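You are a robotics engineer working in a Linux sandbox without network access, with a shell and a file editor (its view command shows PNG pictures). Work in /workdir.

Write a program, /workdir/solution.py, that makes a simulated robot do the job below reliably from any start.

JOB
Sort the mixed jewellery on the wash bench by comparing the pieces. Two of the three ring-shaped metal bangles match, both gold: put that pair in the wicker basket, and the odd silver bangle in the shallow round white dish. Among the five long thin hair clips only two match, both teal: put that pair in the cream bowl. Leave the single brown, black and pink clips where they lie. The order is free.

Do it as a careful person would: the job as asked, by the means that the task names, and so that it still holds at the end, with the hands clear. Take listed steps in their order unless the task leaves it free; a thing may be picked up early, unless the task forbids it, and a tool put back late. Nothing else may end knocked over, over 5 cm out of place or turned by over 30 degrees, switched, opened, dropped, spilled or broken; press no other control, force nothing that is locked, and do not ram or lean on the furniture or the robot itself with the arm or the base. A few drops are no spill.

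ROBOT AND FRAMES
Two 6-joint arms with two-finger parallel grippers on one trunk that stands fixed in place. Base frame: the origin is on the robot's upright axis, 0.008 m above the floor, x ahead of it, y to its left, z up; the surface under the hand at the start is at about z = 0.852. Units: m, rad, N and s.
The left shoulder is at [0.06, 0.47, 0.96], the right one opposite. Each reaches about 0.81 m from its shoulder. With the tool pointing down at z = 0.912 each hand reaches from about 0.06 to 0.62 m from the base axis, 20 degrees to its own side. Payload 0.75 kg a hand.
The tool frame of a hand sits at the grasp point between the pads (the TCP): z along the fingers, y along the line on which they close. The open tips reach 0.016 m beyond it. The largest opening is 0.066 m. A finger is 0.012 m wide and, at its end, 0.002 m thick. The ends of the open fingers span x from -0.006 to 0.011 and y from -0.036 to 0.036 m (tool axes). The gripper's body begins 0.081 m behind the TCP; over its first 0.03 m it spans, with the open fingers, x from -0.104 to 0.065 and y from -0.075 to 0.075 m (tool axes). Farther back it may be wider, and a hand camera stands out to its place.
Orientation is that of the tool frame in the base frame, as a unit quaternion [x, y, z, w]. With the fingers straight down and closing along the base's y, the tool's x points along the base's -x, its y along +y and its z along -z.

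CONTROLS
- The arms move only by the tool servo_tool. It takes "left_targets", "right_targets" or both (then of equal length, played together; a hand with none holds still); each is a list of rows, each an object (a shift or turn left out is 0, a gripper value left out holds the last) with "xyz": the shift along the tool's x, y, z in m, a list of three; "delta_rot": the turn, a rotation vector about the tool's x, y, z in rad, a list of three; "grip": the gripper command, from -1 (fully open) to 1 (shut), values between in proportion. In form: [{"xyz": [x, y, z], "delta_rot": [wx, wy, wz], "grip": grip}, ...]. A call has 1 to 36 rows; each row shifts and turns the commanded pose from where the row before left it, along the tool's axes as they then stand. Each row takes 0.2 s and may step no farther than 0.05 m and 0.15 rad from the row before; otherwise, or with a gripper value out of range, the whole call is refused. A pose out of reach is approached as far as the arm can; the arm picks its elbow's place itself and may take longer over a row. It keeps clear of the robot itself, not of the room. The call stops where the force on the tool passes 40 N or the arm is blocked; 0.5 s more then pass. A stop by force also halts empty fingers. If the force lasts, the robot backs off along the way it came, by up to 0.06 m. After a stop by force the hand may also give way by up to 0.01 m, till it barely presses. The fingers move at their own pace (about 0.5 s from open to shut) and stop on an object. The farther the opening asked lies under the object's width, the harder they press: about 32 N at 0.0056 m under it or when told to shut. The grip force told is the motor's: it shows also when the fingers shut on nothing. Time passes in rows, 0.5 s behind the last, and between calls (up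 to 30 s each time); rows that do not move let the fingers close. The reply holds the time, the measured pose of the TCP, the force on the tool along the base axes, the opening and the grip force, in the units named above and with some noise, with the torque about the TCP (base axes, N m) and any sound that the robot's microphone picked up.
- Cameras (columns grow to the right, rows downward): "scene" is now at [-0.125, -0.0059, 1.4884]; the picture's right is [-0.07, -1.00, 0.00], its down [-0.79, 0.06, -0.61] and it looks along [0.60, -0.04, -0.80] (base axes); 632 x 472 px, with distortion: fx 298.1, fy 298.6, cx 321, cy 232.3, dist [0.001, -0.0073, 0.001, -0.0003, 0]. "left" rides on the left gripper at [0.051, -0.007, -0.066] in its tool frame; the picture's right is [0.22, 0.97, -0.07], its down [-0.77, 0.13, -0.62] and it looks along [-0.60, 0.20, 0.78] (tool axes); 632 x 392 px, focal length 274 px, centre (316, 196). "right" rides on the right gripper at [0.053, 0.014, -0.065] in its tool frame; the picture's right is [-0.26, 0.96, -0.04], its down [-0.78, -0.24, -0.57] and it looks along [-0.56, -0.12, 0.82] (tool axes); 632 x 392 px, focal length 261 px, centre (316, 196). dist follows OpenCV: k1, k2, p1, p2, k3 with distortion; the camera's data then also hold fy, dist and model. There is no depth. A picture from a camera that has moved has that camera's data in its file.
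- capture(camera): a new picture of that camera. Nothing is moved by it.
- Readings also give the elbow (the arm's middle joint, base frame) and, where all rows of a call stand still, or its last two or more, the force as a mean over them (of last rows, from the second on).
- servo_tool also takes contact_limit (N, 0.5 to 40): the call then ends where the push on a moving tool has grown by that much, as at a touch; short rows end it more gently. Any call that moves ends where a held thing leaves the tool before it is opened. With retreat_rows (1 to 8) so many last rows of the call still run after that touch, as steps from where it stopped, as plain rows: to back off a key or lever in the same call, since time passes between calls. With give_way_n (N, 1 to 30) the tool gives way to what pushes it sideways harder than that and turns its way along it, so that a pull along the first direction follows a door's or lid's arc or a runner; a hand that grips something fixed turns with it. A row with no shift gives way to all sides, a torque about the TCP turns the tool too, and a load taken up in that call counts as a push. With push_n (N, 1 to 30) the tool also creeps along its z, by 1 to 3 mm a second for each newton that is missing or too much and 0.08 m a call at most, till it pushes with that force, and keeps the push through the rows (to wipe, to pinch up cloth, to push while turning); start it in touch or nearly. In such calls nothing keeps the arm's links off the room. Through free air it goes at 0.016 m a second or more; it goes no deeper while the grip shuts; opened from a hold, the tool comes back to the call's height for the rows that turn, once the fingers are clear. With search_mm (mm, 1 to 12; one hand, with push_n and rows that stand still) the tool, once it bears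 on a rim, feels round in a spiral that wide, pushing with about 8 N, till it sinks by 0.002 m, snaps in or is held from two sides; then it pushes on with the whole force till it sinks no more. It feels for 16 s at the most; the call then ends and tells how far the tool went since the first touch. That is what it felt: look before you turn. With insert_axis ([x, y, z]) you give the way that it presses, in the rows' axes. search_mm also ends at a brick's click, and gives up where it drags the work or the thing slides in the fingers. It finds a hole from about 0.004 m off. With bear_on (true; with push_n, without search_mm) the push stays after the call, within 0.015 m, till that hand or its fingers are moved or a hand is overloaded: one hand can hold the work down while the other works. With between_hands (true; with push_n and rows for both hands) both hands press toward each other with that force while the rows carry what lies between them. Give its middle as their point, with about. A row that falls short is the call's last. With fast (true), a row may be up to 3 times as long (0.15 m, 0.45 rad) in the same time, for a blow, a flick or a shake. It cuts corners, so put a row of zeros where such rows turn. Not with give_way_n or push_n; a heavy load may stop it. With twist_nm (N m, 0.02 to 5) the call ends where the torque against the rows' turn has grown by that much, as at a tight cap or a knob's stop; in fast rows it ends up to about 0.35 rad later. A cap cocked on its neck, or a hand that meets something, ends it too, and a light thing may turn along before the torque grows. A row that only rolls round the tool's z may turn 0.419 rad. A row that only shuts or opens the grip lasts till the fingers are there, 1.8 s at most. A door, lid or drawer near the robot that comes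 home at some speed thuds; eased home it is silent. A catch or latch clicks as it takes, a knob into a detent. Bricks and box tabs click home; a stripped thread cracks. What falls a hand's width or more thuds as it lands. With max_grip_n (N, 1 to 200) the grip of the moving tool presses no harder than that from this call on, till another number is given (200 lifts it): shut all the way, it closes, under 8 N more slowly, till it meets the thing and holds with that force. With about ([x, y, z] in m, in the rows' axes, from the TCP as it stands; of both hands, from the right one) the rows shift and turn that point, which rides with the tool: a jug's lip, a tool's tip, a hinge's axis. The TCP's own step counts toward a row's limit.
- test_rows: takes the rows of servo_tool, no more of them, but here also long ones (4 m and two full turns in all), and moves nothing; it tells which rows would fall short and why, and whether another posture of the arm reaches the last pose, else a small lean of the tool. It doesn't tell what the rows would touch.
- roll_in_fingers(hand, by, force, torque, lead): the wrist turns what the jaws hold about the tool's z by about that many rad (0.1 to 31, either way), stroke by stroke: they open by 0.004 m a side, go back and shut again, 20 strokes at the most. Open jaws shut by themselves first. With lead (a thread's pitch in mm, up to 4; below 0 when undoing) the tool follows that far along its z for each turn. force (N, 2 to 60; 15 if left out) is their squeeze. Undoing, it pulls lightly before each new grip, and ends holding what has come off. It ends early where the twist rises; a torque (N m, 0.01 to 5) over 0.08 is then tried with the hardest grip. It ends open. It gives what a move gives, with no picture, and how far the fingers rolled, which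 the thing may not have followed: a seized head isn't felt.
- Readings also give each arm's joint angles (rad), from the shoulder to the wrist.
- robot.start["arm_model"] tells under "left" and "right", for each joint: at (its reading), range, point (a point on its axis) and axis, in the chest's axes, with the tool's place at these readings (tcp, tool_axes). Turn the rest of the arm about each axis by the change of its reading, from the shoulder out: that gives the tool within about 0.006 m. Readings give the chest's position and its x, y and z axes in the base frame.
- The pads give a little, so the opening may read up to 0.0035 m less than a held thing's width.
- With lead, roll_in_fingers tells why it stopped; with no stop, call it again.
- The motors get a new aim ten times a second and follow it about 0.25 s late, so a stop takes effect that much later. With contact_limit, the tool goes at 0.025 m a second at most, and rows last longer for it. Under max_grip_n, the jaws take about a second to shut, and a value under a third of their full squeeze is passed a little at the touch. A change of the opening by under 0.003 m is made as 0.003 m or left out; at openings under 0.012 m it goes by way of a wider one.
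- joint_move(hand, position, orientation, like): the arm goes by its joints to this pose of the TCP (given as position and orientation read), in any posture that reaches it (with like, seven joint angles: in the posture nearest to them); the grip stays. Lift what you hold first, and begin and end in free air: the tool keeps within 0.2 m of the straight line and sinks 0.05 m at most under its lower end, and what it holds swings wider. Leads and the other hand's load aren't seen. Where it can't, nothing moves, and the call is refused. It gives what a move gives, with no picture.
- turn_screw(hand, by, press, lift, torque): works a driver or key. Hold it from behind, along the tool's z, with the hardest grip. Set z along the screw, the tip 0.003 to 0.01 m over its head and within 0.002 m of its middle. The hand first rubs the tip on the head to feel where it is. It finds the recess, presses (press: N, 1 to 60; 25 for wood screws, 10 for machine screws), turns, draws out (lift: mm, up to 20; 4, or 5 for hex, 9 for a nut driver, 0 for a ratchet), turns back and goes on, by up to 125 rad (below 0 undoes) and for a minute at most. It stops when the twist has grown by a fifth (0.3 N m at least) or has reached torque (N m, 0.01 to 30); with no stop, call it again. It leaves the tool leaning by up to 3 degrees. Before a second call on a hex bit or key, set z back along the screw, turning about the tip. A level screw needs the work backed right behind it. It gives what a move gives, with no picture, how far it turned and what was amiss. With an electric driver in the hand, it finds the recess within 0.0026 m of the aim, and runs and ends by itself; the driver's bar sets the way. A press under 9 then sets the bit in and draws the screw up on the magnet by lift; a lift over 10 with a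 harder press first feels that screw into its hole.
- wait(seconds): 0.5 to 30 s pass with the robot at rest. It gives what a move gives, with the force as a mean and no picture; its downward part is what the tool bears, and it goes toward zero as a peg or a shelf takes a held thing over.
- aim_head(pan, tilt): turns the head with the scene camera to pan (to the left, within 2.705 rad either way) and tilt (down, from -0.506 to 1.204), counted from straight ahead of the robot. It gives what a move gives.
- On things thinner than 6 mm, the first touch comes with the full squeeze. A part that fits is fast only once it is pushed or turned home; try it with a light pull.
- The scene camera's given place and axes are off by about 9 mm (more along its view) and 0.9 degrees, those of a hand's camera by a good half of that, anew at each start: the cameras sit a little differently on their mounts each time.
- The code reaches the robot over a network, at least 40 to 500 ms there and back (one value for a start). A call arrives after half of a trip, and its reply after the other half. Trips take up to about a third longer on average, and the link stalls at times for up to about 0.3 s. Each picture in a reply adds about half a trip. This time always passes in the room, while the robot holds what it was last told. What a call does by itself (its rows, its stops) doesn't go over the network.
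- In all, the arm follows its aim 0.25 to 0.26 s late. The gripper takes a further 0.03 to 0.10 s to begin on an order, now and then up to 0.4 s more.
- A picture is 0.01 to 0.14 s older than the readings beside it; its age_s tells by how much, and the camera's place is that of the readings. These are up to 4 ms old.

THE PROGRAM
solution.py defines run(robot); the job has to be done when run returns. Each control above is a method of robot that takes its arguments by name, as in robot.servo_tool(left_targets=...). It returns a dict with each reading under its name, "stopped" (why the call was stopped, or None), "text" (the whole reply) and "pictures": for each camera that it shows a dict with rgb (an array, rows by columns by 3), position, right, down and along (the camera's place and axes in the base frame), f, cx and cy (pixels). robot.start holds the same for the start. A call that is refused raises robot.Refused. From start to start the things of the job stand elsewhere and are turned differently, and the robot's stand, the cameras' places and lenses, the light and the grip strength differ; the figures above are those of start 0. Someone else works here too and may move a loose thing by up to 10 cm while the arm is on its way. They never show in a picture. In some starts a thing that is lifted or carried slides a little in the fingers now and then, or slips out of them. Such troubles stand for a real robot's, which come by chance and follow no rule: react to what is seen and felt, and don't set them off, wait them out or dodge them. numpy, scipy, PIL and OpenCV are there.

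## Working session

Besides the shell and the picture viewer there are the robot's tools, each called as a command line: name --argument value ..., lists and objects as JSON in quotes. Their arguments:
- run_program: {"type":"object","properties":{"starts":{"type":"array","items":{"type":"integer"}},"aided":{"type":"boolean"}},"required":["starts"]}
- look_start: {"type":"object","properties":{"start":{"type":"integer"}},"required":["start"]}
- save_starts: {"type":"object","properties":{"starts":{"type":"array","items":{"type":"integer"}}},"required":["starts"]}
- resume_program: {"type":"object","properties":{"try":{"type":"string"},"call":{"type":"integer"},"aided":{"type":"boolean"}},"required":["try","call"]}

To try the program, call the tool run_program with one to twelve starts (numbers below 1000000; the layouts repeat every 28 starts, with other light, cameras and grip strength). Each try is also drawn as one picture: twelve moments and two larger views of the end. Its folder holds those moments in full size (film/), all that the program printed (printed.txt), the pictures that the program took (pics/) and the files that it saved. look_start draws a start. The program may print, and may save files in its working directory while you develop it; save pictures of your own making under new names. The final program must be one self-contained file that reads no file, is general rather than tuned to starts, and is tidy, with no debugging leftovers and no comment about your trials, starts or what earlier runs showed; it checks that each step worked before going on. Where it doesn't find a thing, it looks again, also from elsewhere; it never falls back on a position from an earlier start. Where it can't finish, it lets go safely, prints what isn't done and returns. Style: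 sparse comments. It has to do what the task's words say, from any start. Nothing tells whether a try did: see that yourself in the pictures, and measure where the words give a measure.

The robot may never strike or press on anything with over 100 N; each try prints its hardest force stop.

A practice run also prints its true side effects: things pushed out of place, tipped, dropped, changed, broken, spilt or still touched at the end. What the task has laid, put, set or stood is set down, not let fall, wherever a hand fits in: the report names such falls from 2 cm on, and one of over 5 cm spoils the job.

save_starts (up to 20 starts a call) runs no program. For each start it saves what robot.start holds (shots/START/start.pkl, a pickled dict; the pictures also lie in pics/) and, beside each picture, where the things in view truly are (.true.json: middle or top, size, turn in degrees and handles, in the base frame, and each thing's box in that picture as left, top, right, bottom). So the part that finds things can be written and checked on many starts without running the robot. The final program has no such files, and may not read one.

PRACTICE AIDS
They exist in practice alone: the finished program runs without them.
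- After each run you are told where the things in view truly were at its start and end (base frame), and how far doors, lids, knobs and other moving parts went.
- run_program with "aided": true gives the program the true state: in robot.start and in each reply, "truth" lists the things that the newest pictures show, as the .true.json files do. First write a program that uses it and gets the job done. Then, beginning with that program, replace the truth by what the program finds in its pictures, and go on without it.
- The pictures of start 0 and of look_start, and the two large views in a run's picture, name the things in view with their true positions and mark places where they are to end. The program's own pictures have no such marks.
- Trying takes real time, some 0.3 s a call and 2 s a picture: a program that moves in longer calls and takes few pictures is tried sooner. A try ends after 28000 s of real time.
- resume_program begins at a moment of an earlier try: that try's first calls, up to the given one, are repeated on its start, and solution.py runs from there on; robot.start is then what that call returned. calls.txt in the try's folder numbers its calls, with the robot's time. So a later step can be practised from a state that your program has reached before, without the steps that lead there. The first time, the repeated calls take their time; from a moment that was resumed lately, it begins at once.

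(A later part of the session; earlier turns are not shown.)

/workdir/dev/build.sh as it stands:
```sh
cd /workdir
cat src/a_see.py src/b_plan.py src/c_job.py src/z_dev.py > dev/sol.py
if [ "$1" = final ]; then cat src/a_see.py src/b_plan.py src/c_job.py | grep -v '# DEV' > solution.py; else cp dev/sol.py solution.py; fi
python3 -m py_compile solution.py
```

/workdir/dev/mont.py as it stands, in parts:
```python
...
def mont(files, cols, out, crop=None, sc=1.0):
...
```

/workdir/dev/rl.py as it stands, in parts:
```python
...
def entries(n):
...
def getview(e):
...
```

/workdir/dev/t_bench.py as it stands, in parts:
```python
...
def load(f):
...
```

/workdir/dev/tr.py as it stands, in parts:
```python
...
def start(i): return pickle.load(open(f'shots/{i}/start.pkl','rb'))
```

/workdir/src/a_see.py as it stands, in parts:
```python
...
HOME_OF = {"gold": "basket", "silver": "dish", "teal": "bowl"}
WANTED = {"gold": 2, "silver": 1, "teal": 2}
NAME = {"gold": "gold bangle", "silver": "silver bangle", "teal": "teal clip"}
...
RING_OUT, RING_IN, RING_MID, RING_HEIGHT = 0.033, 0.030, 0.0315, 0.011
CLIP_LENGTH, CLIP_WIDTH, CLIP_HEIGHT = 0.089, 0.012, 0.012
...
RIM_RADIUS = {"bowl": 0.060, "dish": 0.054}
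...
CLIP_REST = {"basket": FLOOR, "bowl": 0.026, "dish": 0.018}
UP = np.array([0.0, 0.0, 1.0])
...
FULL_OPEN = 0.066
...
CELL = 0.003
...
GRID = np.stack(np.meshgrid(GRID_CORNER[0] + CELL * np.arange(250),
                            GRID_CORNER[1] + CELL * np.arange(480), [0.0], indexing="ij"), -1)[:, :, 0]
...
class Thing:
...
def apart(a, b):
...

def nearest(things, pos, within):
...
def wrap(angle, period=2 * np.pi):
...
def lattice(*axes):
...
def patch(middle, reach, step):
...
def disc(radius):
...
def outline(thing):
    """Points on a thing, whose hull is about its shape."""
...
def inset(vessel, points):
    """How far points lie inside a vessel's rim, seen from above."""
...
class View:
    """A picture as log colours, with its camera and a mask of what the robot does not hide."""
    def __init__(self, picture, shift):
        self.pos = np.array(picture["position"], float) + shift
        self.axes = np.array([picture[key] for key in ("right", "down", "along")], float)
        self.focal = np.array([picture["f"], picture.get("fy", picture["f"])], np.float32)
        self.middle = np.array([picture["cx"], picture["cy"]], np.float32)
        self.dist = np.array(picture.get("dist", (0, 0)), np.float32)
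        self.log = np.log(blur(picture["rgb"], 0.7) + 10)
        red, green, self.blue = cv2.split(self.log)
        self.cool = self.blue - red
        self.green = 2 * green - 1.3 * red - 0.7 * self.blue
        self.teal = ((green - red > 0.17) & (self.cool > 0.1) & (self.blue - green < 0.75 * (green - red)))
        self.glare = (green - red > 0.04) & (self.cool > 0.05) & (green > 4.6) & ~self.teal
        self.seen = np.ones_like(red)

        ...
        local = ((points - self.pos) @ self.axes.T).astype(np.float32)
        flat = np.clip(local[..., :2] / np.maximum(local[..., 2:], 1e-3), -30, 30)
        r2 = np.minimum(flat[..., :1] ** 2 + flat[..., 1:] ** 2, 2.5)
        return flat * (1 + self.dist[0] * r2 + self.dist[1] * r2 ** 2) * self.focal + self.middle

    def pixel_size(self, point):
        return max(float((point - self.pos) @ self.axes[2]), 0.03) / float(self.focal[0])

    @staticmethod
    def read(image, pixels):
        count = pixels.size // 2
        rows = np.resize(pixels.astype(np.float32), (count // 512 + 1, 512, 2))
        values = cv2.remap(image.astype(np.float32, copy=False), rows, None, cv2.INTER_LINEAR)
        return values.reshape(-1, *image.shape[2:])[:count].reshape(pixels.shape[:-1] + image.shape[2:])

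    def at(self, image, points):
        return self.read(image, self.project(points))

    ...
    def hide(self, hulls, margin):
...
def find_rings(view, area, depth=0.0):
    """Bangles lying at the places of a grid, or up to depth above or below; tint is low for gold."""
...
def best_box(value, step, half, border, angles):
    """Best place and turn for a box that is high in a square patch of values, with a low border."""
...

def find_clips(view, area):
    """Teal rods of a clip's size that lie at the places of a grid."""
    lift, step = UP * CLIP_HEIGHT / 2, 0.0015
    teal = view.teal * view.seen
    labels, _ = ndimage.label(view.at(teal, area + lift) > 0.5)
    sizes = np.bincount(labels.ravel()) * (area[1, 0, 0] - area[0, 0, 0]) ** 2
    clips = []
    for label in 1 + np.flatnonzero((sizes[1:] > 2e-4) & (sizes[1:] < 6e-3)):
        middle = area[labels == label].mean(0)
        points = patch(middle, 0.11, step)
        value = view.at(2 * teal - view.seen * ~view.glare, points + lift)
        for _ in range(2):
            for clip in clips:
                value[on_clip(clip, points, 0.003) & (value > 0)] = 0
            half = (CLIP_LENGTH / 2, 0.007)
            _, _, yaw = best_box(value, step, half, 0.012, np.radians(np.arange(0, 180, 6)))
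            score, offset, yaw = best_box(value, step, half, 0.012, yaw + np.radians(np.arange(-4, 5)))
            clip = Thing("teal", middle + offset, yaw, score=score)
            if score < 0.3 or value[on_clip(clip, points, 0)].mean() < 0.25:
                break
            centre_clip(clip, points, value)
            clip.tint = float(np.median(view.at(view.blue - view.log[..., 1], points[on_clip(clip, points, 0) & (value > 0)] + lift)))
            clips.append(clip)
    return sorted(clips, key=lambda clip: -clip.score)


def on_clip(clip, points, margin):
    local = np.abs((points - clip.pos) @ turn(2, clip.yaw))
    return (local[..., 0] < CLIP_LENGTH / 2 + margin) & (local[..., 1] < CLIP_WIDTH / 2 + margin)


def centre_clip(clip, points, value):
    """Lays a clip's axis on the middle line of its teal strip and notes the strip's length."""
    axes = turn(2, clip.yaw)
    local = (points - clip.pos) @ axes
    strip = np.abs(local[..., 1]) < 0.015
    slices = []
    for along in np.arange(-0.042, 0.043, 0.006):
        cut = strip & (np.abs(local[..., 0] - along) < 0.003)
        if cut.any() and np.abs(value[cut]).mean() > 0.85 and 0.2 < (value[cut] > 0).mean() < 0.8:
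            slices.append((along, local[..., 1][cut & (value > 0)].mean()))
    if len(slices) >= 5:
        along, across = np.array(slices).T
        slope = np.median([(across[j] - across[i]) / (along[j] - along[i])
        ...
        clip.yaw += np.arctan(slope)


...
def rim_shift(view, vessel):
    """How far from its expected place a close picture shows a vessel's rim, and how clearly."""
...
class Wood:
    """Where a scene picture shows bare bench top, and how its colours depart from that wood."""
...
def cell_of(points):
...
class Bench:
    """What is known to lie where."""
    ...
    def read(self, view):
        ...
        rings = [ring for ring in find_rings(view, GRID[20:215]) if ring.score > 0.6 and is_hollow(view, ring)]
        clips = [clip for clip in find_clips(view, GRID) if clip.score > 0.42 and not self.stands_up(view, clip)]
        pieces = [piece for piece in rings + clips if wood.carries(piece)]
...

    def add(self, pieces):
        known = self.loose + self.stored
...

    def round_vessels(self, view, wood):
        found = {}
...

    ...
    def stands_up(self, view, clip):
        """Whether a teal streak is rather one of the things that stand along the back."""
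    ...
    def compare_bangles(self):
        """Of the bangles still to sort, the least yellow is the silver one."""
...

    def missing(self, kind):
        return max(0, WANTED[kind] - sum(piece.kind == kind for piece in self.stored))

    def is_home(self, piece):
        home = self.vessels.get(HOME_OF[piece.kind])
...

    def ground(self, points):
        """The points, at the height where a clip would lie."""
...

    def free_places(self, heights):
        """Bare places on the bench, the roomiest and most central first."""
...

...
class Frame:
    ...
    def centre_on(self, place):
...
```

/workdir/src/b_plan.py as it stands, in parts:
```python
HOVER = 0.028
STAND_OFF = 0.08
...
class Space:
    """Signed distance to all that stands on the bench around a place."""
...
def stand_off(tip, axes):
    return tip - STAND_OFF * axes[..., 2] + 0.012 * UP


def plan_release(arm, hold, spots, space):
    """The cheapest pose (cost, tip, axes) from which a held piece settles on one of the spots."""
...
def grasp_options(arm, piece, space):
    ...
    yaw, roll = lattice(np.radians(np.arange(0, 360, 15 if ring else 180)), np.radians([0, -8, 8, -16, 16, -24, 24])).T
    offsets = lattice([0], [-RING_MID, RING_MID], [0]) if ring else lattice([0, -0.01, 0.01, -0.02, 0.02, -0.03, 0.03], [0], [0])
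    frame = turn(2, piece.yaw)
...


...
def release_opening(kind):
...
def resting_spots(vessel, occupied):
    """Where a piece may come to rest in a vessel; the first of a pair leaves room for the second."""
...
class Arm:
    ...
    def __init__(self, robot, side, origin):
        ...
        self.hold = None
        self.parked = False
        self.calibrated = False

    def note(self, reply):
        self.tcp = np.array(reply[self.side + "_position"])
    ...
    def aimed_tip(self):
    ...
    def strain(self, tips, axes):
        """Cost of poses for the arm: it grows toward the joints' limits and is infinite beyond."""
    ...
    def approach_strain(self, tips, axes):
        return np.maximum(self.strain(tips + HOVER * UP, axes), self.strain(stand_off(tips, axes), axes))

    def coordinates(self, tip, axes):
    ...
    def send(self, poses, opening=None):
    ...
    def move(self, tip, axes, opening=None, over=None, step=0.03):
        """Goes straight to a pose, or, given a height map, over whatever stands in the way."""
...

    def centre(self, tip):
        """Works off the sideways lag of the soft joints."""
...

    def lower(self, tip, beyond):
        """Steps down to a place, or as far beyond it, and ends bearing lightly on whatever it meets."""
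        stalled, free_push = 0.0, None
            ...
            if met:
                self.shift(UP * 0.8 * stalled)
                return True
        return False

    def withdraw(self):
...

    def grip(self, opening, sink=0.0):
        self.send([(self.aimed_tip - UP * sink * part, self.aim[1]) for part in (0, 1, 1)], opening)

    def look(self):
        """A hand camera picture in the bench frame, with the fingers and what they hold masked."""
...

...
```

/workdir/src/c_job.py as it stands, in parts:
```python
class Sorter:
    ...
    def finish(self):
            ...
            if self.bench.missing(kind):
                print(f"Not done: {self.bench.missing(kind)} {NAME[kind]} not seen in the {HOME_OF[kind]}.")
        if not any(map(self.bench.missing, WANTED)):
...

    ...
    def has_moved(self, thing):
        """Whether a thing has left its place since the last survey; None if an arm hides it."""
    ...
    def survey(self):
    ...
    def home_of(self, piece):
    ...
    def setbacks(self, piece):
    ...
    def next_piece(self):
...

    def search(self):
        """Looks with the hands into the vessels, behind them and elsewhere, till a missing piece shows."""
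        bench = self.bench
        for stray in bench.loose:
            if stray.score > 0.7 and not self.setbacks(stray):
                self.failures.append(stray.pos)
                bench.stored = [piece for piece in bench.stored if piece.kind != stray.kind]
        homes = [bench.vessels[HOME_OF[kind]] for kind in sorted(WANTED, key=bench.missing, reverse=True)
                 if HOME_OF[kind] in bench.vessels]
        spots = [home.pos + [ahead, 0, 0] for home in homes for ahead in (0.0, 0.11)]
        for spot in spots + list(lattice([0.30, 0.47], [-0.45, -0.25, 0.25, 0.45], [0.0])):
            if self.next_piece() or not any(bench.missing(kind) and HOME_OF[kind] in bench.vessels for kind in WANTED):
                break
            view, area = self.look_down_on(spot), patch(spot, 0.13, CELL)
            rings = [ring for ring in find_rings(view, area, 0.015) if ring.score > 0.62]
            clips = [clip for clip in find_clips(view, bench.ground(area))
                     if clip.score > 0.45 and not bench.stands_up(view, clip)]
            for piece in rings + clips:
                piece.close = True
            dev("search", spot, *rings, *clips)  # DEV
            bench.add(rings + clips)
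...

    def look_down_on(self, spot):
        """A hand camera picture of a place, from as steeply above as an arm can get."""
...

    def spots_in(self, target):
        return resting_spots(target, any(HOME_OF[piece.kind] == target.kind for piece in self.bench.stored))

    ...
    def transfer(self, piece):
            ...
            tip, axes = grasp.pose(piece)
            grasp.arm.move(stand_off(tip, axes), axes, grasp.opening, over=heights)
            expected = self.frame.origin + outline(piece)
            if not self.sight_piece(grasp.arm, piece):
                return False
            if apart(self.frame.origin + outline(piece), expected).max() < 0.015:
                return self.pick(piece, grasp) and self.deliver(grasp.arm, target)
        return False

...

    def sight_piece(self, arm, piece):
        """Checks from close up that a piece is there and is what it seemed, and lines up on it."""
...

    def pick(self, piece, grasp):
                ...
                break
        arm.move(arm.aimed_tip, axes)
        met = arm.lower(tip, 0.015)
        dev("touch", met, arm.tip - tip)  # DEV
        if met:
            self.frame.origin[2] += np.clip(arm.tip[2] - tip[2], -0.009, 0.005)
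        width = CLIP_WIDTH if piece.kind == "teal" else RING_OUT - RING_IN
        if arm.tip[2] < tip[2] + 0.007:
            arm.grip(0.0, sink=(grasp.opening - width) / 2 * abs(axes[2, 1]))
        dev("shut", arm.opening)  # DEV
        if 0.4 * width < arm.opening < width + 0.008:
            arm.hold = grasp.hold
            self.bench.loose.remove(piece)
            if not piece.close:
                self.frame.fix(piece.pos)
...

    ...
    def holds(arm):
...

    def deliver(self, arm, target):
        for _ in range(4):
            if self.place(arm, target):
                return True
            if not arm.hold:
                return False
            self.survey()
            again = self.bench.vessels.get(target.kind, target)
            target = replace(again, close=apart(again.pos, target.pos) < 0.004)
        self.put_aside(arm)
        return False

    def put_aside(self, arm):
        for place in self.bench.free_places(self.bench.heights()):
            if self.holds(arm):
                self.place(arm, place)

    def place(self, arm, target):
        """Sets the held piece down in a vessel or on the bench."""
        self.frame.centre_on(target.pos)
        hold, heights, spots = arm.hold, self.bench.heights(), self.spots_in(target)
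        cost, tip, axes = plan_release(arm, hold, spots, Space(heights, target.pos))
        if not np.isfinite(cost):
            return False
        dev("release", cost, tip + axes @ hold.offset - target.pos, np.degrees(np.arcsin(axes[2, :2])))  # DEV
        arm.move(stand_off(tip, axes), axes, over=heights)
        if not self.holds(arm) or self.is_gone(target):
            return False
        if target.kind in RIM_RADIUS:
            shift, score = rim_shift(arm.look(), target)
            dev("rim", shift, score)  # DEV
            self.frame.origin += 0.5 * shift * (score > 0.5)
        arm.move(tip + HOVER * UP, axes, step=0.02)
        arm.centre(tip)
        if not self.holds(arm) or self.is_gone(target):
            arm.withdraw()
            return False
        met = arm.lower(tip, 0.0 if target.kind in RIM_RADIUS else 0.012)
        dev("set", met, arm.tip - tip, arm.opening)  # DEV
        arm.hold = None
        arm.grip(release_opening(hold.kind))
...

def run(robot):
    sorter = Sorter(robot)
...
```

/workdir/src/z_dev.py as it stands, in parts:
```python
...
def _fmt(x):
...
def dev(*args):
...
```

```bash
cd /workdir && cp -r src src_v9 && cat > dev/ed.py <<'E'
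def sub(f, *pairs):
    s=open(f).read()
    for a,b in zip(pairs[::2],pairs[1::2]):
        assert s.count(a)==1,(s.count(a),a)
        s=s.replace(a,b)
    open(f,'w').write(s)
def between(f,a,b,new):
    s=open(f).read(); assert s.count(a)==1,(s.count(a),a); i=s.index(a); j=s.index(b,i+1) if b else len(s)
    open(f,'w').write(s[:i]+new+s[j:])
A,B,C='src/a_see.py','src/b_plan.py','src/c_job.py'
E
cat > /tmp/e.py <<'E'
import sys; sys.path.insert(0,'dev')
from ed import *
sub(A,
'''        self.teal = ((green - red > 0.17) & (self.cool > 0.1) & (self.blue - green < 0.75 * (green - red)))
''','''        core = (green - red > 0.17) & (self.cool > 0.1) & (self.blue - green < 0.75 * (green - red))
        self.teal = (cv2.dilate(core.astype(np.uint8), disc(1)) > 0) & (green - red > 0.06)
''',
'''        value = view.at(2 * teal - view.seen * ~view.glare, points + lift)
''','''        value = view.at(2 * teal - view.seen * ~view.glare, points + lift)
        value[fill_jaws(value > 0, step)] = 1
''',
'''            clip.tint = float(np.median(view.at(view.blue - view.log[..., 1], points[on_clip(clip, points, 0) & (value > 0)] + lift)))
''','''            clip.tint = float(np.median(view.at(view.blue - view.log[..., 1], points[on_clip(clip, points, 0) & (value > 0)] + lift)))  # DEV
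''',
'''def find_clips(view, area):''','''def fill_jaws(teal, step):
    """Closes the gap that shows between the jaws of a clip on its side."""
    return cv2.morphologyEx(teal.astype(np.uint8), cv2.MORPH_CLOSE, disc(0.006 / step)) > 0


def teal_cover(view, bowl):
    """How much teal shows in the bowl, in units of one clip's top."""
    points = patch(bowl.pos + UP * 0.02, 0.07, 0.001)
    teal = fill_jaws(view.at(view.teal * view.seen, points) > 0.5, 0.001) & (apart(points, bowl.pos) < 0.052)
    return teal.sum() * 0.001 ** 2 / (CLIP_LENGTH * CLIP_WIDTH)


def find_clips(view, area):''',
'''"""Lays a clip's axis on the middle line of its teal strip and notes the strip's length."""''','''"""Lays a clip's axis on the middle line of its teal strip."""''',
)
between(A,'    def add(self, pieces):','    def round_vessels','''    def inspect(self, view, spot):
        """Notes the pieces that a hand camera shows around a place."""
        area, bowl = patch(spot, 0.13, CELL), self.vessels.get("bowl")
        pieces = [ring for ring in find_rings(view, area, 0.015) if ring.score > 0.62]
        if bowl:
            if apart(spot, bowl.pos) < 0.02:
                count = min(round(teal_cover(view, bowl) + 0.15), WANTED["teal"]) - self.count("teal")
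                self.stored += [Thing("teal", bowl.pos + UP * 0.02) for _ in range(count)]
            view.hide([outline(bowl)], 0)
        for clip in find_clips(view, area):
            rest = max((CLIP_REST[kind] for kind, vessel in self.vessels.items() if inset(vessel, clip.pos) > 0), default=0)
            clip.pos = clip.pos + (view.pos - clip.pos) * rest / view.pos[2]
            if clip.score > 0.45 and not self.stands_up(view, clip):
                pieces.append(clip)
        dev("inspect", spot, *pieces, bowl and self.count("teal"))  # DEV
        self.add([replace(piece, close=True) for piece in pieces])

    def add(self, pieces):
        known = self.loose + self.stored
        for piece in pieces:
            alike = ["teal"] if piece.kind == "teal" else ["gold", "silver"]
            same = nearest([other for other in known if other.kind in alike], piece.pos, 0.035)
            # A bangle mirrors its vessel, so its tint tells little there.
            awaited = [kind for kind in alike if self.missing(kind) and self.is_home(replace(piece, kind=kind))]
            if same:
                known.remove(same)
            elif awaited:
                self.stored.append(replace(piece, kind=awaited[0]))
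            elif self.is_home(piece):
                self.loose += [replace(piece, kind=kind) for kind in alike if self.missing(kind)]
            else:
                self.loose.append(piece)
        self.compare_bangles()

''')
between(A,'    def missing(self, kind):','    def is_home','''    def count(self, kind):
        return sum(piece.kind == kind for piece in self.stored)

    def missing(self, kind):
        return max(0, WANTED[kind] - self.count(kind))

''')
between(A,'    def ground(self, points):','    def free_places','')

sub(B,
'''    return tip - STAND_OFF * axes[..., 2] + 0.012 * UP
''','''    """Where the hand waits and its camera has a good view of the place."""
    return tip - STAND_OFF * axes[..., 2] + 0.022 * axes[..., 0] * [1, 1, 0] + 0.012 * UP
''',
'lattice([0, -0.01, 0.01, -0.02, 0.02, -0.03, 0.03], [0], [0])','lattice(np.arange(-2, 4) * 0.01, [0], [0])',
'''        self.parked = False
        self.calibrated = False
''','''        self.parked = False
        self.calibrated = False
        self.failed_poses = []
''',
'''        return np.maximum(self.strain(tips + HOVER * UP, axes), self.strain(stand_off(tips, axes), axes))
''','''        cost = np.maximum(self.strain(tips + HOVER * UP, axes), self.strain(stand_off(tips, axes), axes))
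        for tip, failed in self.failed_poses:
            cost += 3.0 * (apart(tips, tip) < 0.02) * ((axes * failed).sum((1, 2)) > 2.95)
        return cost
''',
'''    def centre(self, tip):''','''    def ease(self, by):
        """Aims above where the hand is: a few millimetres end its pressing, a centimetre just lifts it."""
        self.shift(UP * (self.tip[2] + by - self.aimed_tip[2]))

    def centre(self, tip):''',
'''"""Steps down to a place, or as far beyond it, and ends bearing lightly on whatever it meets."""''',
'''"""Steps down to a place, or as far beyond it; tells whether it met something, and then just touches it."""''',
'''                self.shift(UP * 0.8 * stalled)
''','''                self.ease(0.004)
''',
'''    def grip(self, opening, sink=0.0):
        self.send([(self.aimed_tip - UP * sink * part, self.aim[1]) for part in (0, 1, 1)], opening)
''','''    def grip(self, opening):
        """Opens or shuts the fingers, lifting them a little if they catch."""
        for _ in range(3):
            try:
                return self.send([(self.aimed_tip, self.aim[1])] * 2, opening)
            except Blocked:
                self.ease(0.01)
''')

between(C,'    def search(self):','    def look_down_on','''    def search(self):
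        """Looks with the hands into the vessels, behind them and elsewhere, till a missing piece shows."""
        bench = self.bench
        for stray in list(bench.loose):
            if not bench.missing(stray.kind) and not self.setbacks(stray):
                self.failures.append(stray.pos)
                bench.stored = [piece for piece in bench.stored if piece.kind != stray.kind]
                self.inspect(self.home_of(stray).pos)
        kinds = [kind for kind in sorted(WANTED, key=bench.missing, reverse=True) if HOME_OF[kind] in bench.vessels]
        spots = [bench.vessels[HOME_OF[kind]].pos + [ahead, 0, 0] for kind in kinds for ahead in (0.0, 0.11)]
        for spot in spots + list(lattice([-0.45, -0.25, 0.25, 0.45], [0.30, 0.50], [0.0])[:, [1, 0, 2]]):
            if self.next_piece() or not any(map(bench.missing, kinds)):
                break
            self.inspect(spot)
        return self.next_piece()

    def inspect(self, spot):
        self.bench.inspect(self.look_down_on(spot), spot)

''')
sub(C,
'''            grasp.arm.move(stand_off(tip, axes), axes, grasp.opening, over=heights)
            expected = self.frame.origin + outline(piece)
            if not self.sight_piece(grasp.arm, piece):
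                return False
            if apart(self.frame.origin + outline(piece), expected).max() < 0.015:
                return self.pick(piece, grasp) and self.deliver(grasp.arm, target)
''','''            grasp.arm.failed_poses.append((tip, axes))
            grasp.arm.move(stand_off(tip, axes), axes, grasp.opening, over=heights)
            expected = self.frame.origin + outline(piece)
            if not self.sight_piece(grasp.arm, piece):
                return False
            if apart(self.frame.origin + outline(piece), expected).max() < 0.02:
                return self.pick(piece, grasp) and self.deliver(grasp.arm, target)
            grasp.arm.failed_poses.pop()
''',
'''        arm.move(arm.aimed_tip, axes)
        met = arm.lower(tip, 0.015)
        dev("touch", met, arm.tip - tip)  # DEV
        if met:
            self.frame.origin[2] += np.clip(arm.tip[2] - tip[2], -0.009, 0.005)
        width = CLIP_WIDTH if piece.kind == "teal" else RING_OUT - RING_IN
        if arm.tip[2] < tip[2] + 0.007:
            arm.grip(0.0, sink=(grasp.opening - width) / 2 * abs(axes[2, 1]))
        dev("shut", arm.opening)  # DEV
        if 0.4 * width < arm.opening < width + 0.008:
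''','''        arm.move(arm.aimed_tip, axes)
        if arm.lower(tip, 0.015):
            dev("touch", arm.tip - tip)  # DEV
            self.frame.origin[2] += np.clip(arm.tip[2] - tip[2], -0.009, 0.005)
        if arm.tip[2] < tip[2] + 0.007 and arm.take(CLIP_WIDTH if piece.kind == "teal" else RING_OUT - RING_IN):
''',
'''            arm.hold = grasp.hold
''','''            arm.hold = grasp.hold
            arm.failed_poses.pop()
''',
'''        return resting_spots(target, any(HOME_OF[piece.kind] == target.kind for piece in self.bench.stored))''',
'''        return resting_spots(target, self.bench.count("teal") > 0)''',
'''                print(f"Not done: {self.bench.missing(kind)} {NAME[kind]} not seen in the {HOME_OF[kind]}.")''',
'''                print(f"Not done: {NAME[kind]}s seen in the {HOME_OF[kind]}: {self.bench.count(kind)} of {WANTED[kind]}.")''')
sub(B,'''    def look(self):''','''    def take(self, width):
        """Shuts the fingers on a thing on the surface that they touch; tells whether they hold that width."""
        if abs(self.axes[2, 1]) > 0.2:
            # The lower finger of a rolled hand rises as it closes.
            self.grip(width + 0.008)
            self.lower(self.tip - 0.002 * UP, 0.006)
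        self.grip(0.0)
        if self.opening > width + 0.008:
            self.ease(0.012)
            self.grip(0.0)
        dev("shut", self.opening)  # DEV
        return 0.4 * width < self.opening < width + 0.008

    def look(self):''')
between(C,'    def deliver(self, arm, target):','def run(robot):','''    def deliver(self, arm, target):
        watch = target.kind != "bench"
        for _ in range(4):
            if self.place(arm, target, watch):
                return True
            if not arm.hold:
                return False
            self.survey()
            again = self.bench.vessels.get(target.kind, target)
            watch, target = apart(again.pos, target.pos) > 0.004, again
        self.put_aside(arm)
        return False

    def put_aside(self, arm):
        for place in self.bench.free_places(self.bench.heights()):
            if self.holds(arm):
                self.place(arm, place, watch=False)

    def place(self, arm, target, watch):
        """Sets the held piece down in a vessel or on the bench; with watch, only if the target stays put."""
        self.frame.centre_on(target.pos)
        hold, heights, spots = arm.hold, self.bench.heights(), self.spots_in(target)
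        cost, tip, axes = plan_release(arm, hold, spots, Space(heights, target.pos))
        if not np.isfinite(cost):
            return False
        dev("release", cost, tip + axes @ hold.offset - target.pos, np.degrees(np.arcsin(axes[2, :2])))  # DEV
        arm.move(stand_off(tip, axes), axes, over=heights)
        if not self.holds(arm) or (watch and self.has_moved(target)):
            return False
        if target.kind in RIM_RADIUS:
            shift, score = rim_shift(arm.look(), target)
            dev("rim", shift, score)  # DEV
            self.frame.origin += 0.5 * shift * (score > 0.5)
        arm.failed_poses.append((tip, axes))
        arm.move(tip + HOVER * UP, axes, step=0.02)
        arm.centre(tip)
        ready = self.holds(arm) and not (watch and self.has_moved(target))
        if ready:
            arm.lower(tip, 0.0 if target.kind in RIM_RADIUS else 0.012)
        dev("set", ready, arm.tip - tip, arm.opening)  # DEV
        if not ready or arm.tip[2] > tip[2] + 0.02:
            arm.withdraw()
            return False
        arm.failed_poses.pop()
        arm.grip(release_opening(hold.kind))
        arm.hold = None
        arm.withdraw()
        resting = Thing(hold.kind, (tip + axes @ hold.offset) * [1, 1, 0] + UP * spots[0, 2], np.arctan2(*axes[1::-1, 0]))
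        return target.kind == "bench" or self.confirm(arm, resting)

    def confirm(self, arm, resting):
        """Checks that one more piece now lies in the vessel, if need be from straight above."""
        arm.grip(FULL_OPEN)
        seen = self.find_stored(arm.look(), resting) or self.find_stored(self.look_down_on(resting.pos * [1, 1, 0]), resting)
        if seen:
            self.bench.stored.append(seen)
        return bool(seen)

    def find_stored(self, view, resting):
        if resting.kind == "teal":
            cover = teal_cover(view, self.home_of(resting))
            dev("cover", cover)  # DEV
            return resting if cover > 0.35 + 0.8 * self.bench.count("teal") else None
        ring = self.spot(view, resting, 0.04, 0.01)
        settled = ring and replace(resting, pos=ring.pos)
        return settled if ring and self.bench.is_home(settled) else None


''')
between(C,'''    @staticmethod
    def spot(''','    def sight_piece','''    def spot(self, view, piece, reach, depth):
        """The piece as a picture shows it near its expected place, or None."""
        if piece.kind == "teal":
            found = [clip for clip in find_clips(view, patch(piece.pos, reach + 0.05, CELL)) if not self.bench.is_home(clip)]
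        else:
            found = [ring for ring in find_rings(view, patch(piece.pos, reach, CELL if reach > 0.04 else 0.002), depth)
                     if ring.score > 0.5 and nearest([piece] + self.bench.stored, ring.pos, reach) is piece]
        dev("spot", *found)  # DEV
        return min((other for other in found if apart(other.pos, piece.pos) < reach), default=None,
                   key=lambda other: apart(other.pos, piece.pos) - 0.1 * other.score
                   + 0.05 * abs(wrap(other.yaw - piece.yaw, np.pi)))

''')
E
python3 /tmp/e.py && sh dev/build.sh && cat dev/t_bench.py dev/t_plan.py
```

```text
import sys,glob,time,json; sys.path[:0]=['dev']
from tr import *; from mont import *
from sol import *; import sol
def load(f):
    c=json.load(open(f[:-4]+'.json')); c['rgb']=cv2.imread(f)[...,::-1].copy(); return c
def show(c,v,b):
    o=v.at(c['rgb'],GRID).astype('u1')[...,::-1]; H=b.heights()
    h=cv2.applyColorMap(np.clip(np.sqrt(H/.16)*255,0,255).astype('u1'),cv2.COLORMAP_JET); h[~Wood(v).top]//=2
    return [o[225::-1,::-1],h[225::-1,::-1]]
if __name__=='__main__':
    ims=[]
    for f in sys.argv[1:]:
        c=load(f); v=View(c,-UP*.86); b=Bench(); t0=time.time(); b.read(v)
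        print(f[:18],'%.1fs'%(time.time()-t0),*[sol._fmt(t) for t in list(b.vessels.values())+b.loose]); ims+=show(c,v,b)
    mont(ims,4,'dev/m0.png')
import sys,time; sys.path[:0]=['dev']
from tr import *
from sol import *; import sol
class R: pass
for i in map(int,sys.argv[1:]):
    r=R(); r.start=start(i)
    s=Sorter(r); b=s.bench
    v=View(r.start['pictures']['scene'],-UP*.86); t0=time.time(); b.read(v)
    print(i,list(b.vessels),'%.1fs'%(time.time()-t0))
    for p in list(b.loose):
        if HOME_OF[p.kind] not in b.vessels: continue
        t0=time.time()
        g=plan_transfer(s.arms,p,s.spots_for(p.kind),b.heights(without=p))
        if g:
            c,tip,axes=plan_release(g.arm,g.hold,s.spots_for(p.kind),Space(b.heights(without=p),s.spots_for(p.kind).mean(0)))
            print('   ',sol._fmt(p),g.arm.side,'pitch %d roll %d open %.3f cost %.1f rel %.1f'%(np.degrees(g.hold.pitch),np.degrees(np.arcsin(g.axes[2,1])),g.opening,g.cost-c,c),'%.1fs'%(time.time()-t0))
        else: print('   ',sol._fmt(p),'NONE')
```

```bash
cd /workdir && cat > /tmp/e.py <<'E'
import sys; sys.path.insert(0,'dev')
from ed import *
between(A,'    def add(self, pieces):','    def round_vessels','''    def add(self, pieces):
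        known = self.loose + self.stored
        for piece in sorted(pieces, key=lambda piece: not nearest(known, piece.pos, 0.035)):
            alike = ["teal"] if piece.kind == "teal" else ["gold", "silver"]
            # A bangle mirrors the vessel that it lies in, so there the count tells more than its tint.
            housed = next((kind for kind in alike if self.is_home(replace(piece, kind=kind))), None)
            same = (nearest([other for other in known if other.kind in alike], piece.pos, 0.035)
                    or nearest([other for other in known if other.kind == housed and other in self.stored], piece.pos, 0.3))
            if same:
                known.remove(same)
            elif not housed:
                self.loose.append(piece)
            elif self.missing(housed):
                self.stored.append(replace(piece, kind=housed))
            else:
                self.loose += [replace(piece, kind=kind) for kind in alike if self.missing(kind)]
        self.compare_bangles()

''')
E
python3 /tmp/e.py; sh dev/build.sh; cat > dev/t_all.py <<'E'
from rl import *
import os
from multiprocessing import Pool
def check(job):
    cv2.setNumThreads(1)
    name,pic,T=job
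    v=View(pic,-UP*.86); b=Bench(); b.read(v)
    P=[t for t in T if t['name'] in('hair clip','bangle') and 'centre' in t]
    out=[]
    for p in b.loose:
        d=min(apart(p.pos,np.array(t['centre'])) for t in P if (t['name']=='bangle')==(p.kind!='teal'))
        out.append('%s%.2f%s'%(p.kind[0],p.score,'' if d<.04 else ' FP'+sol._fmt(p)))
    return name,len(b.vessels),len(out),' '.join(out)
if __name__=='__main__':
    jobs=[]
    for a in sys.argv[1:]:
        if a=='shots':
            for s in sorted(map(int,os.listdir('shots'))):
                st=pickle.load(open(f'shots/{s}/start.pkl','rb'))
                T=json.load(open(glob.glob(f'shots/{s}/pics/*scene*.true.json')[0]))
                jobs.append((s,st['pictures']['scene'],T if isinstance(T,list) else T.get('things',T)))
        else:
            e=[e for e in entries(a) if e['cam']=='scene'][0]; jobs.append((a,getview(e)[1],e['truth']))
    for r in Pool(4).map(check,jobs): print(*r)
E
nproc; OMP_NUM_THREADS=1 python3 dev/t_all.py shots 8:1 8:2 8:3 8:6 9:15 9:17 9:19
```

```text
2
0 1 5 g0.92 s0.89 g0.74 t0.72 t0.72
1 1 4 g0.92 g0.81 t0.74 t0.66
2 3 3 g0.90 t0.80 t0.79
3 3 4 g0.92 g0.82 t0.77 t0.71
4 3 5 g0.92 g0.77 s0.73 t0.83 t0.43
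5 1 5 g0.93 g0.86 s0.73 t0.78 t0.57
6 1 4 g0.91 g0.79 t0.78 t0.75
7 3 5 g0.94 g0.84 s0.83 t0.75 t0.70
8 3 4 g0.89 g0.88 t0.77 t0.69
9 1 5 g0.81 s0.75 t0.68 t0.50 t0.43
10 3 2 g0.89 t0.73
11 3 4 g0.91 g0.80 t0.69 t0.61
12 3 5 g0.91 g0.83 s0.78 t0.83 t0.78
13 1 3 g0.88 t0.77 FP<teal 0.484,-0.262,0.000 y133 k1.00 s0.77 t-0.12> t0.64
14 3 5 g0.88 g0.83 s0.80 t0.80 t0.80
15 1 3 g0.87 s0.68 t0.76
16 3 5 g0.93 g0.89 s0.82 t0.81 t0.79
17 3 4 g0.91 g0.85 s0.69 t0.81
18 3 5 g0.92 g0.82 s0.74 t0.83 t0.79
19 1 5 g0.89 g0.85 s0.64 FP<silver 0.468,-0.118,0.000 y0 k1.00 s0.64 t0.07> t0.82 t0.62
20 3 3 g0.89 t0.81 t0.67
21 3 4 g0.92 s0.81 t0.78 t0.77
22 3 4 g0.90 g0.86 t0.78 t0.76
23 3 5 g0.91 s0.84 g0.81 t0.70 t0.59
24 3 4 g0.91 g0.81 t0.76 t0.69
25 3 3 g0.87 t0.80 t0.72
26 3 3 g0.85 g0.77 t0.68
27 3 5 g0.91 g0.83 s0.63 t0.74 t0.65
8:1 3 5 g0.90 g0.89 s0.85 t0.61 t0.52
8:2 3 5 g0.92 s0.87 g0.85 t0.81 t0.80
8:3 3 5 g0.92 g0.88 s0.83 t0.77 t0.76
8:6 3 5 g0.91 g0.86 s0.71 t0.79 t0.75
9:15 3 4 g0.88 g0.82 s0.70 t0.82
9:17 3 5 g0.89 g0.82 s0.77 t0.83 t0.67
9:19 3 6 g0.89 g0.83 t0.83 FP<teal 0.443,-0.223,0.000 y172 k1.00 s0.83 t0.03> t0.64 t0.44 FP<teal 0.705,-0.716,0.000 y73 k1.00 s0.44 t-0.05> t0.43 FP<teal 0.690,-0.710,0.000 y77 k1.00 s0.43 t-0.09>
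```

```bash
cd /workdir && cat > dev/t_c2.py <<'E'
from rl import *
ims=[]
for a in sys.argv[1:]:
    if ':' in a: pic=getview([e for e in entries(a) if e['cam']=='scene'][0])[1]
    else: pic=pickle.load(open(f'shots/{a}/start.pkl','rb'))['pictures']['scene']
    v=View(pic,-UP*.86)
    cl=[c for c in find_clips(v,GRID[:,35:-35]) if c.pos[0]<.66]
    print(a,*[sol._fmt(c) for c in cl])
    for c in cl:
        P=patch(c.pos+UP*.006,.07,.001)
        o=v.at(pic['rgb'],P).astype('u1')[...,::-1].copy(); m=np.dstack([v.at(v.teal*255+v.glare*100,P)]*3).astype('u1')
        m[on_clip(c,P,0)&~on_clip(c,P,-.001)]=(0,0,255)
        cv2.putText(o,'%s %.2f'%(a,c.score),(2,12),0,.45,(0,0,0),1)
        ims.append(np.hstack([o,m]))
mont(ims,5,'dev/m0.png')
E
python3 dev/t_c2.py 4 5 9 11 23 8:1 9:17
```

```text
4 <teal 0.338,-0.297,0.000 y139 k1.00 s0.83 t-0.02> <teal 0.439,-0.351,0.000 y121 k1.00 s0.43 t-0.02>
5 <teal 0.465,-0.323,0.000 y160 k1.00 s0.78 t0.00> <teal 0.185,0.204,0.000 y94 k1.00 s0.73 t-0.08> <teal 0.166,0.413,0.000 y92 k1.00 s0.63 t-0.10> <teal 0.202,0.019,0.000 y95 k1.00 s0.63 t-0.07> <teal 0.173,0.323,0.000 y101 k1.00 s0.62 t-0.08> <teal 0.515,-0.433,0.000 y82 k1.00 s0.57 t0.01> <teal 0.524,-0.436,0.000 y75 k1.00 s0.41 t-0.10>
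9 <teal 0.361,-0.236,0.000 y103 k1.00 s0.68 t-0.07> <teal 0.223,0.324,0.000 y82 k1.00 s0.62 t-0.16> <teal 0.422,-0.329,0.000 y43 k1.00 s0.50 t-0.09> <teal 0.424,-0.340,0.000 y45 k1.00 s0.43 t-0.12>
11 <teal 0.176,0.434,0.000 y93 k1.00 s0.73 t-0.03> <teal 0.536,-0.195,0.000 y28 k1.00 s0.69 t-0.06> <teal 0.197,0.134,0.000 y91 k1.00 s0.62 t-0.06> <teal 0.388,-0.302,0.000 y41 k1.00 s0.61 t-0.01> <teal 0.188,0.250,0.000 y95 k1.00 s0.54 t-0.05> <teal 0.181,0.345,0.000 y92 k1.00 s0.52 t-0.05> <teal 0.194,0.059,0.000 y111 k1.00 s0.46 t-0.05> <teal 0.208,-0.003,0.000 y97 k1.00 s0.40 t-0.03> <teal 0.207,0.060,0.000 y93 k1.00 s0.32 t-0.06>
23 <teal 0.201,0.225,0.000 y89 k1.00 s0.76 t-0.07> <teal 0.186,-0.293,0.000 y86 k1.00 s0.71 t-0.07> <teal 0.204,0.395,0.000 y87 k1.00 s0.71 t-0.08> <teal 0.421,-0.311,0.000 y5 k1.00 s0.70 t-0.01> <teal 0.192,-0.092,0.000 y89 k1.00 s0.69 t-0.07> <teal 0.181,-0.471,0.000 y90 k1.00 s0.67 t-0.08> <teal 0.201,0.315,0.000 y90 k1.00 s0.62 t-0.08> <teal 0.193,0.039,0.000 y88 k1.00 s0.62 t-0.07> <teal 0.183,-0.379,0.000 y81 k1.00 s0.60 t-0.07> <teal 0.481,-0.207,0.000 y86 k1.00 s0.59 t-0.05> <teal 0.180,-0.536,0.000 y88 k1.00 s0.52 t-0.08> <teal 0.466,-0.215,0.000 y95 k1.00 s0.37 t-0.02>
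8:1 <teal 0.465,-0.314,0.000 y81 k1.00 s0.61 t0.04> <teal 0.274,-0.305,0.000 y99 k1.00 s0.52 t0.03> <teal 0.219,0.430,0.000 y85 k1.00 s0.51 t-0.06>
9:17 <teal 0.358,-0.348,0.000 y115 k1.00 s0.83 t-0.07> <teal 0.528,-0.217,0.000 y22 k1.00 s0.67 t-0.09> <teal 0.182,0.336,0.000 y92 k1.00 s0.55 t-0.12>
```

View /workdir/dev/m0.png

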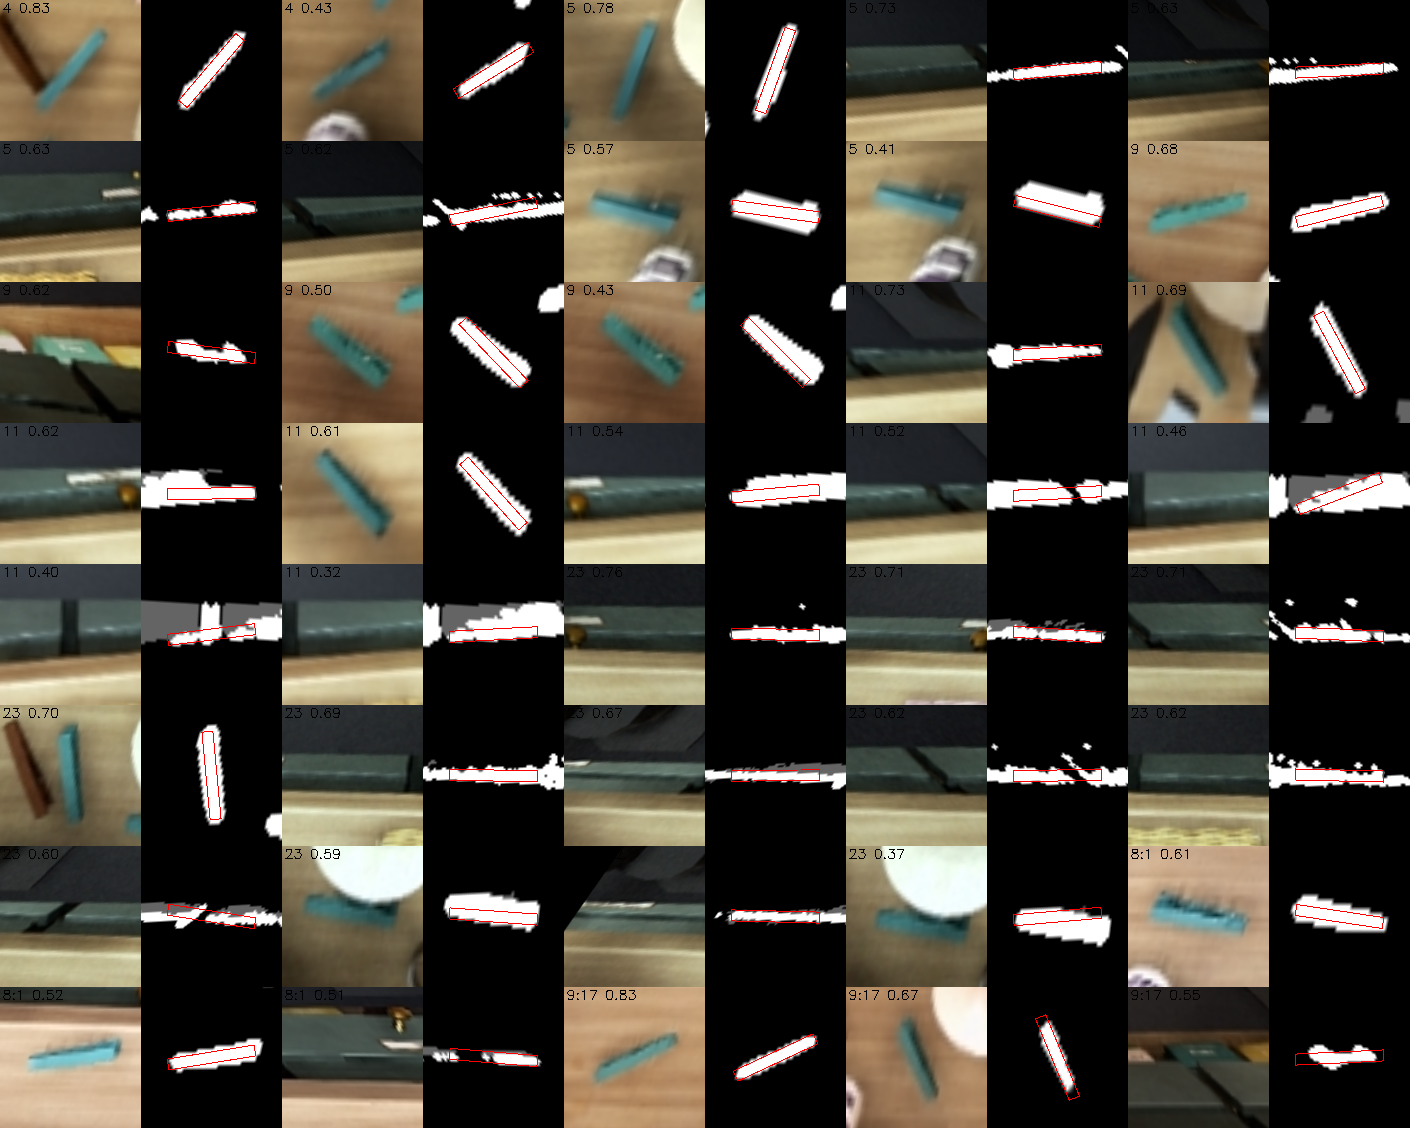

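```bash
cd /workdir && cat > /tmp/e.py <<'E'
import sys; sys.path.insert(0,'dev')
from ed import *
between(A,'def find_clips(view, area):','def on_clip','''def find_clips(view, area):
    """Teal rods of a clip's size that lie at the places of a grid."""
    lift, step = UP * CLIP_HEIGHT / 2, 0.0015
    teal = view.teal * view.seen
    labels, _ = ndimage.label(view.at(teal, area + lift) > 0.5)
    sizes = np.bincount(labels.ravel()) * (area[1, 0, 0] - area[0, 0, 0]) ** 2
    clips = []
    for label in 1 + np.flatnonzero((sizes[1:] > 2e-4) & (sizes[1:] < 6e-3)):
        blob = area[labels == label]
        middle = blob.mean(0)
        points, size = patch(middle, 0.11, step), view.pixel_size(middle)
        value = view.at(2 * teal - view.seen * ~view.glare, points + lift)
        value[fill_jaws(value > 0, step)] = 1
        half, taken = (CLIP_LENGTH / 2, 0.0065 + size), list(clips)
        for _ in range(3):
            for clip in taken:
                value[on_clip(clip, points, 0.003 + 3 * size) & (value > 0)] = 0
            _, _, yaw = best_box(value, step, half, 0.012, np.radians(np.arange(0, 180, 6)))
            score, offset, yaw = best_box(value, step, half, 0.012, yaw + np.radians(np.arange(-4, 5)))
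            clip = Thing("teal", middle + offset, yaw, score=score)
            if score < 0.3 or value[on_clip(clip, points, 0)].mean() < 0.25:
                break
            centre_clip(clip, points, value)
            clip.tint = float(np.median(view.at(view.blue - view.log[..., 1], points[on_clip(clip, points, 0) & (value > 0)] + lift)))  # DEV
            taken.append(clip)
            if on_clip(clip, blob, 0).any():
                clips.append(clip)
    return sorted(clips, key=lambda clip: -clip.score)


''')
sub(A,"find_clips(view, GRID) if","find_clips(view, GRID[20:215, 35:-35]) if",
"self.add([replace(piece, close=True) for piece in pieces])","self.add([replace(piece, close=True) for piece in pieces if self.top[cell_of(piece.pos)]])")
E
python3 /tmp/e.py; sh dev/build.sh;  OMP_NUM_THREADS=1 python3 dev/t_all.py shots 8:1 8:2 8:3 8:6 9:15 9:17 9:19 | cut -c1-100 | paste - -
cat > dev/t_fp.py <<'E'
from rl import *
from multiprocessing import Pool
def check(job):
    cv2.setNumThreads(1)
    r,k=job; e=entries(r)[k]
    v,pic=getview(e)
    sight=e['axes']@[-.3,0,.954]; spot=v.pos-sight*v.pos[2]/sight[2]
    P=[t for t in e['truth'] if t['name']=='hair clip' and 'centre' in t]
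    out=[]
    for c in find_clips(v,patch(spot,.16,CELL)):
        d=min([apart(c.pos+e['origin'],np.array(t['centre'])) for t in P]+[1])
        out.append((d<.035,r,k,sol._fmt(c),c.score))
    return out
if __name__=='__main__':
    jobs=[(r,k) for r in sys.argv[1:] for k,e in enumerate(entries(r)) if e['cam']!='scene' and not e['hold'] and k>1]
    R=sum(Pool(2).map(check,jobs),[])
    for x in R:
        if not x[0] and x[4]>.4: print(*x[1:4])
    print(np.quantile([x[4] for x in R if x[0]],[0,.05,.1,.25,.5]))
E
OMP_NUM_THREADS=1 python3 dev/t_fp.py 9:1 9:15 9:17 8:2
```

```text
0 1 5 g0.92 s0.89 g0.74 t0.84 t0.83	1 1 4 g0.92 g0.81 t0.84 t0.81
2 3 3 g0.90 t0.83 t0.63	3 3 4 g0.92 g0.82 t0.76 t0.75
4 3 5 g0.92 g0.77 s0.73 t0.79 t0.77	5 1 5 g0.93 g0.86 s0.73 t0.80 t0.72
6 1 4 g0.91 g0.79 t0.81 t0.69	7 3 5 g0.94 g0.84 s0.83 t0.78 t0.72
8 3 4 g0.89 g0.88 t0.83 t0.55	9 1 4 g0.81 s0.75 t0.82 t0.78
10 3 2 g0.89 t0.84	11 3 4 g0.91 g0.80 t0.82 t0.78
12 3 5 g0.91 g0.83 s0.78 t0.84 t0.77	13 1 3 g0.88 t0.78 t0.77
14 3 5 g0.88 g0.83 s0.80 t0.82 t0.81	15 1 3 g0.87 s0.68 t0.80
16 3 5 g0.93 g0.89 s0.82 t0.84 t0.60	17 3 4 g0.91 g0.85 s0.69 t0.70
18 3 5 g0.92 g0.82 s0.74 t0.81 t0.78	19 1 5 g0.89 g0.85 s0.64 FP<silver 0.468,-0.118,0.000 y0 k1.00 s0.64 t0.07> t0.81 t0.68
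20 3 3 g0.89 t0.77 t0.55	21 3 4 g0.92 s0.81 t0.75 t0.60
22 3 4 g0.90 g0.86 t0.82 t0.80	23 3 5 g0.91 s0.84 g0.81 t0.83 t0.70
24 3 4 g0.91 g0.81 t0.83 t0.80	25 3 3 g0.87 t0.83 t0.78
26 3 4 g0.85 g0.77 t0.83 t0.79	27 3 5 g0.91 g0.83 s0.63 t0.85 t0.80
8:1 3 5 g0.90 g0.89 s0.85 t0.84 t0.76	8:2 3 5 g0.92 s0.87 g0.85 t0.83 t0.64
8:3 3 5 g0.92 g0.88 s0.83 t0.76 t0.75	8:6 3 5 g0.91 g0.86 s0.71 t0.83 t0.71
9:15 3 4 g0.88 g0.82 s0.70 t0.75	9:17 3 5 g0.89 g0.82 s0.77 t0.71 t0.60
9:19 3 4 g0.89 g0.83 t0.84 t0.73 FP<teal 0.443,-0.223,0.000 y172 k1.00 s0.73 t0.03>	
9:1 30 <teal 0.647,-0.251,0.000 y98 k1.00 s0.55 t-0.23>
9:1 31 <teal 0.670,-0.287,0.000 y105 k1.00 s0.66 t-0.25>
9:1 31 <teal 0.655,-0.228,0.000 y103 k1.00 s0.49 t-0.22>
9:1 35 <teal 0.786,0.051,0.000 y107 k1.00 s0.57 t0.10>
9:15 22 <teal 0.435,-0.140,0.000 y49 k1.00 s0.84 t-0.08>
9:15 33 <teal 0.571,-0.110,0.000 y111 k1.00 s0.72 t-0.07>
9:15 34 <teal 0.573,-0.113,0.000 y111 k1.00 s0.74 t-0.07>
9:15 47 <teal 0.821,0.104,0.000 y93 k1.00 s0.51 t0.18>
9:17 17 <teal 0.359,-0.346,0.000 y111 k1.00 s0.63 t-0.11>
9:17 25 <teal 0.707,0.041,0.000 y80 k1.00 s0.51 t0.12>
9:17 25 <teal 0.737,0.123,0.000 y40 k1.00 s0.47 t0.17>
9:17 34 <teal 0.730,-0.350,0.000 y150 k1.00 s0.57 t-0.15>
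9:17 37 <teal 0.731,-0.350,0.000 y151 k1.00 s0.56 t-0.15>
9:17 40 <teal 0.730,-0.350,0.000 y151 k1.00 s0.56 t-0.15>
9:17 43 <teal 0.730,-0.350,0.000 y152 k1.00 s0.56 t-0.15>
8:2 39 <teal 0.325,-0.100,0.000 y159 k1.00 s0.49 t-0.02>
8:2 45 <teal 0.759,0.043,0.000 y84 k1.00 s0.63 t0.28>
8:2 52 <teal 0.726,-0.032,0.000 y84 k1.00 s0.47 t0.25>
[0.3698 0.4902 0.5199 0.5827 0.6586]
```

```bash
cd /workdir && cat > dev/t_depth.py <<'E'
from rl import *
import os,collections
D=collections.defaultdict(list)
for s in sorted(map(int,os.listdir('shots'))):
    st=pickle.load(open(f'shots/{s}/start.pkl','rb'))
    v=View(st['pictures']['scene'],-UP*.86); w=Wood(v)
    T=json.load(open(glob.glob(f'shots/{s}/pics/*scene*.true.json')[0]))
    T=T if isinstance(T,list) else T.get('things',T)
    dep=np.cumsum(w.top,0)*CELL
    for t in T:
        if 'centre' in t: D[t['name']].append(dep[cell_of(np.array(t['centre']))])
for k,x in D.items(): print(k,len(x),np.quantile(x,[0,.1,.5,.9,1]))
for r,p in (('9:1',[.647,-.251,0]),('9:1',[.655,-.228,0]),('9:15',[.571,-.11,0]),('9:17',[.707,.04,0])):
    v=getview([e for e in entries(r) if e['cam']=='scene'][0])[0]; print(r,(np.cumsum(Wood(v).top,0)*CELL)[cell_of(np.array(p))])
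E
python3 dev/t_depth.py
```

```text
bangle 84 [0.027  0.0669 0.201  0.285  0.324 ]
hair clip 138 [0.015  0.0381 0.117  0.2199 0.261 ]
guest basket 26 [0.096 0.102 0.135 0.159 0.177]
hair clip jaw 87 [0.015  0.0348 0.087  0.2082 0.258 ]
salts bowl 28 [0.105  0.1221 0.135  0.1659 0.189 ]
water jug 1 [0.327 0.327 0.327 0.327 0.327]
9:1 0.40800000000000003
9:1 0.417
9:15 0.249
9:17 0.426
```

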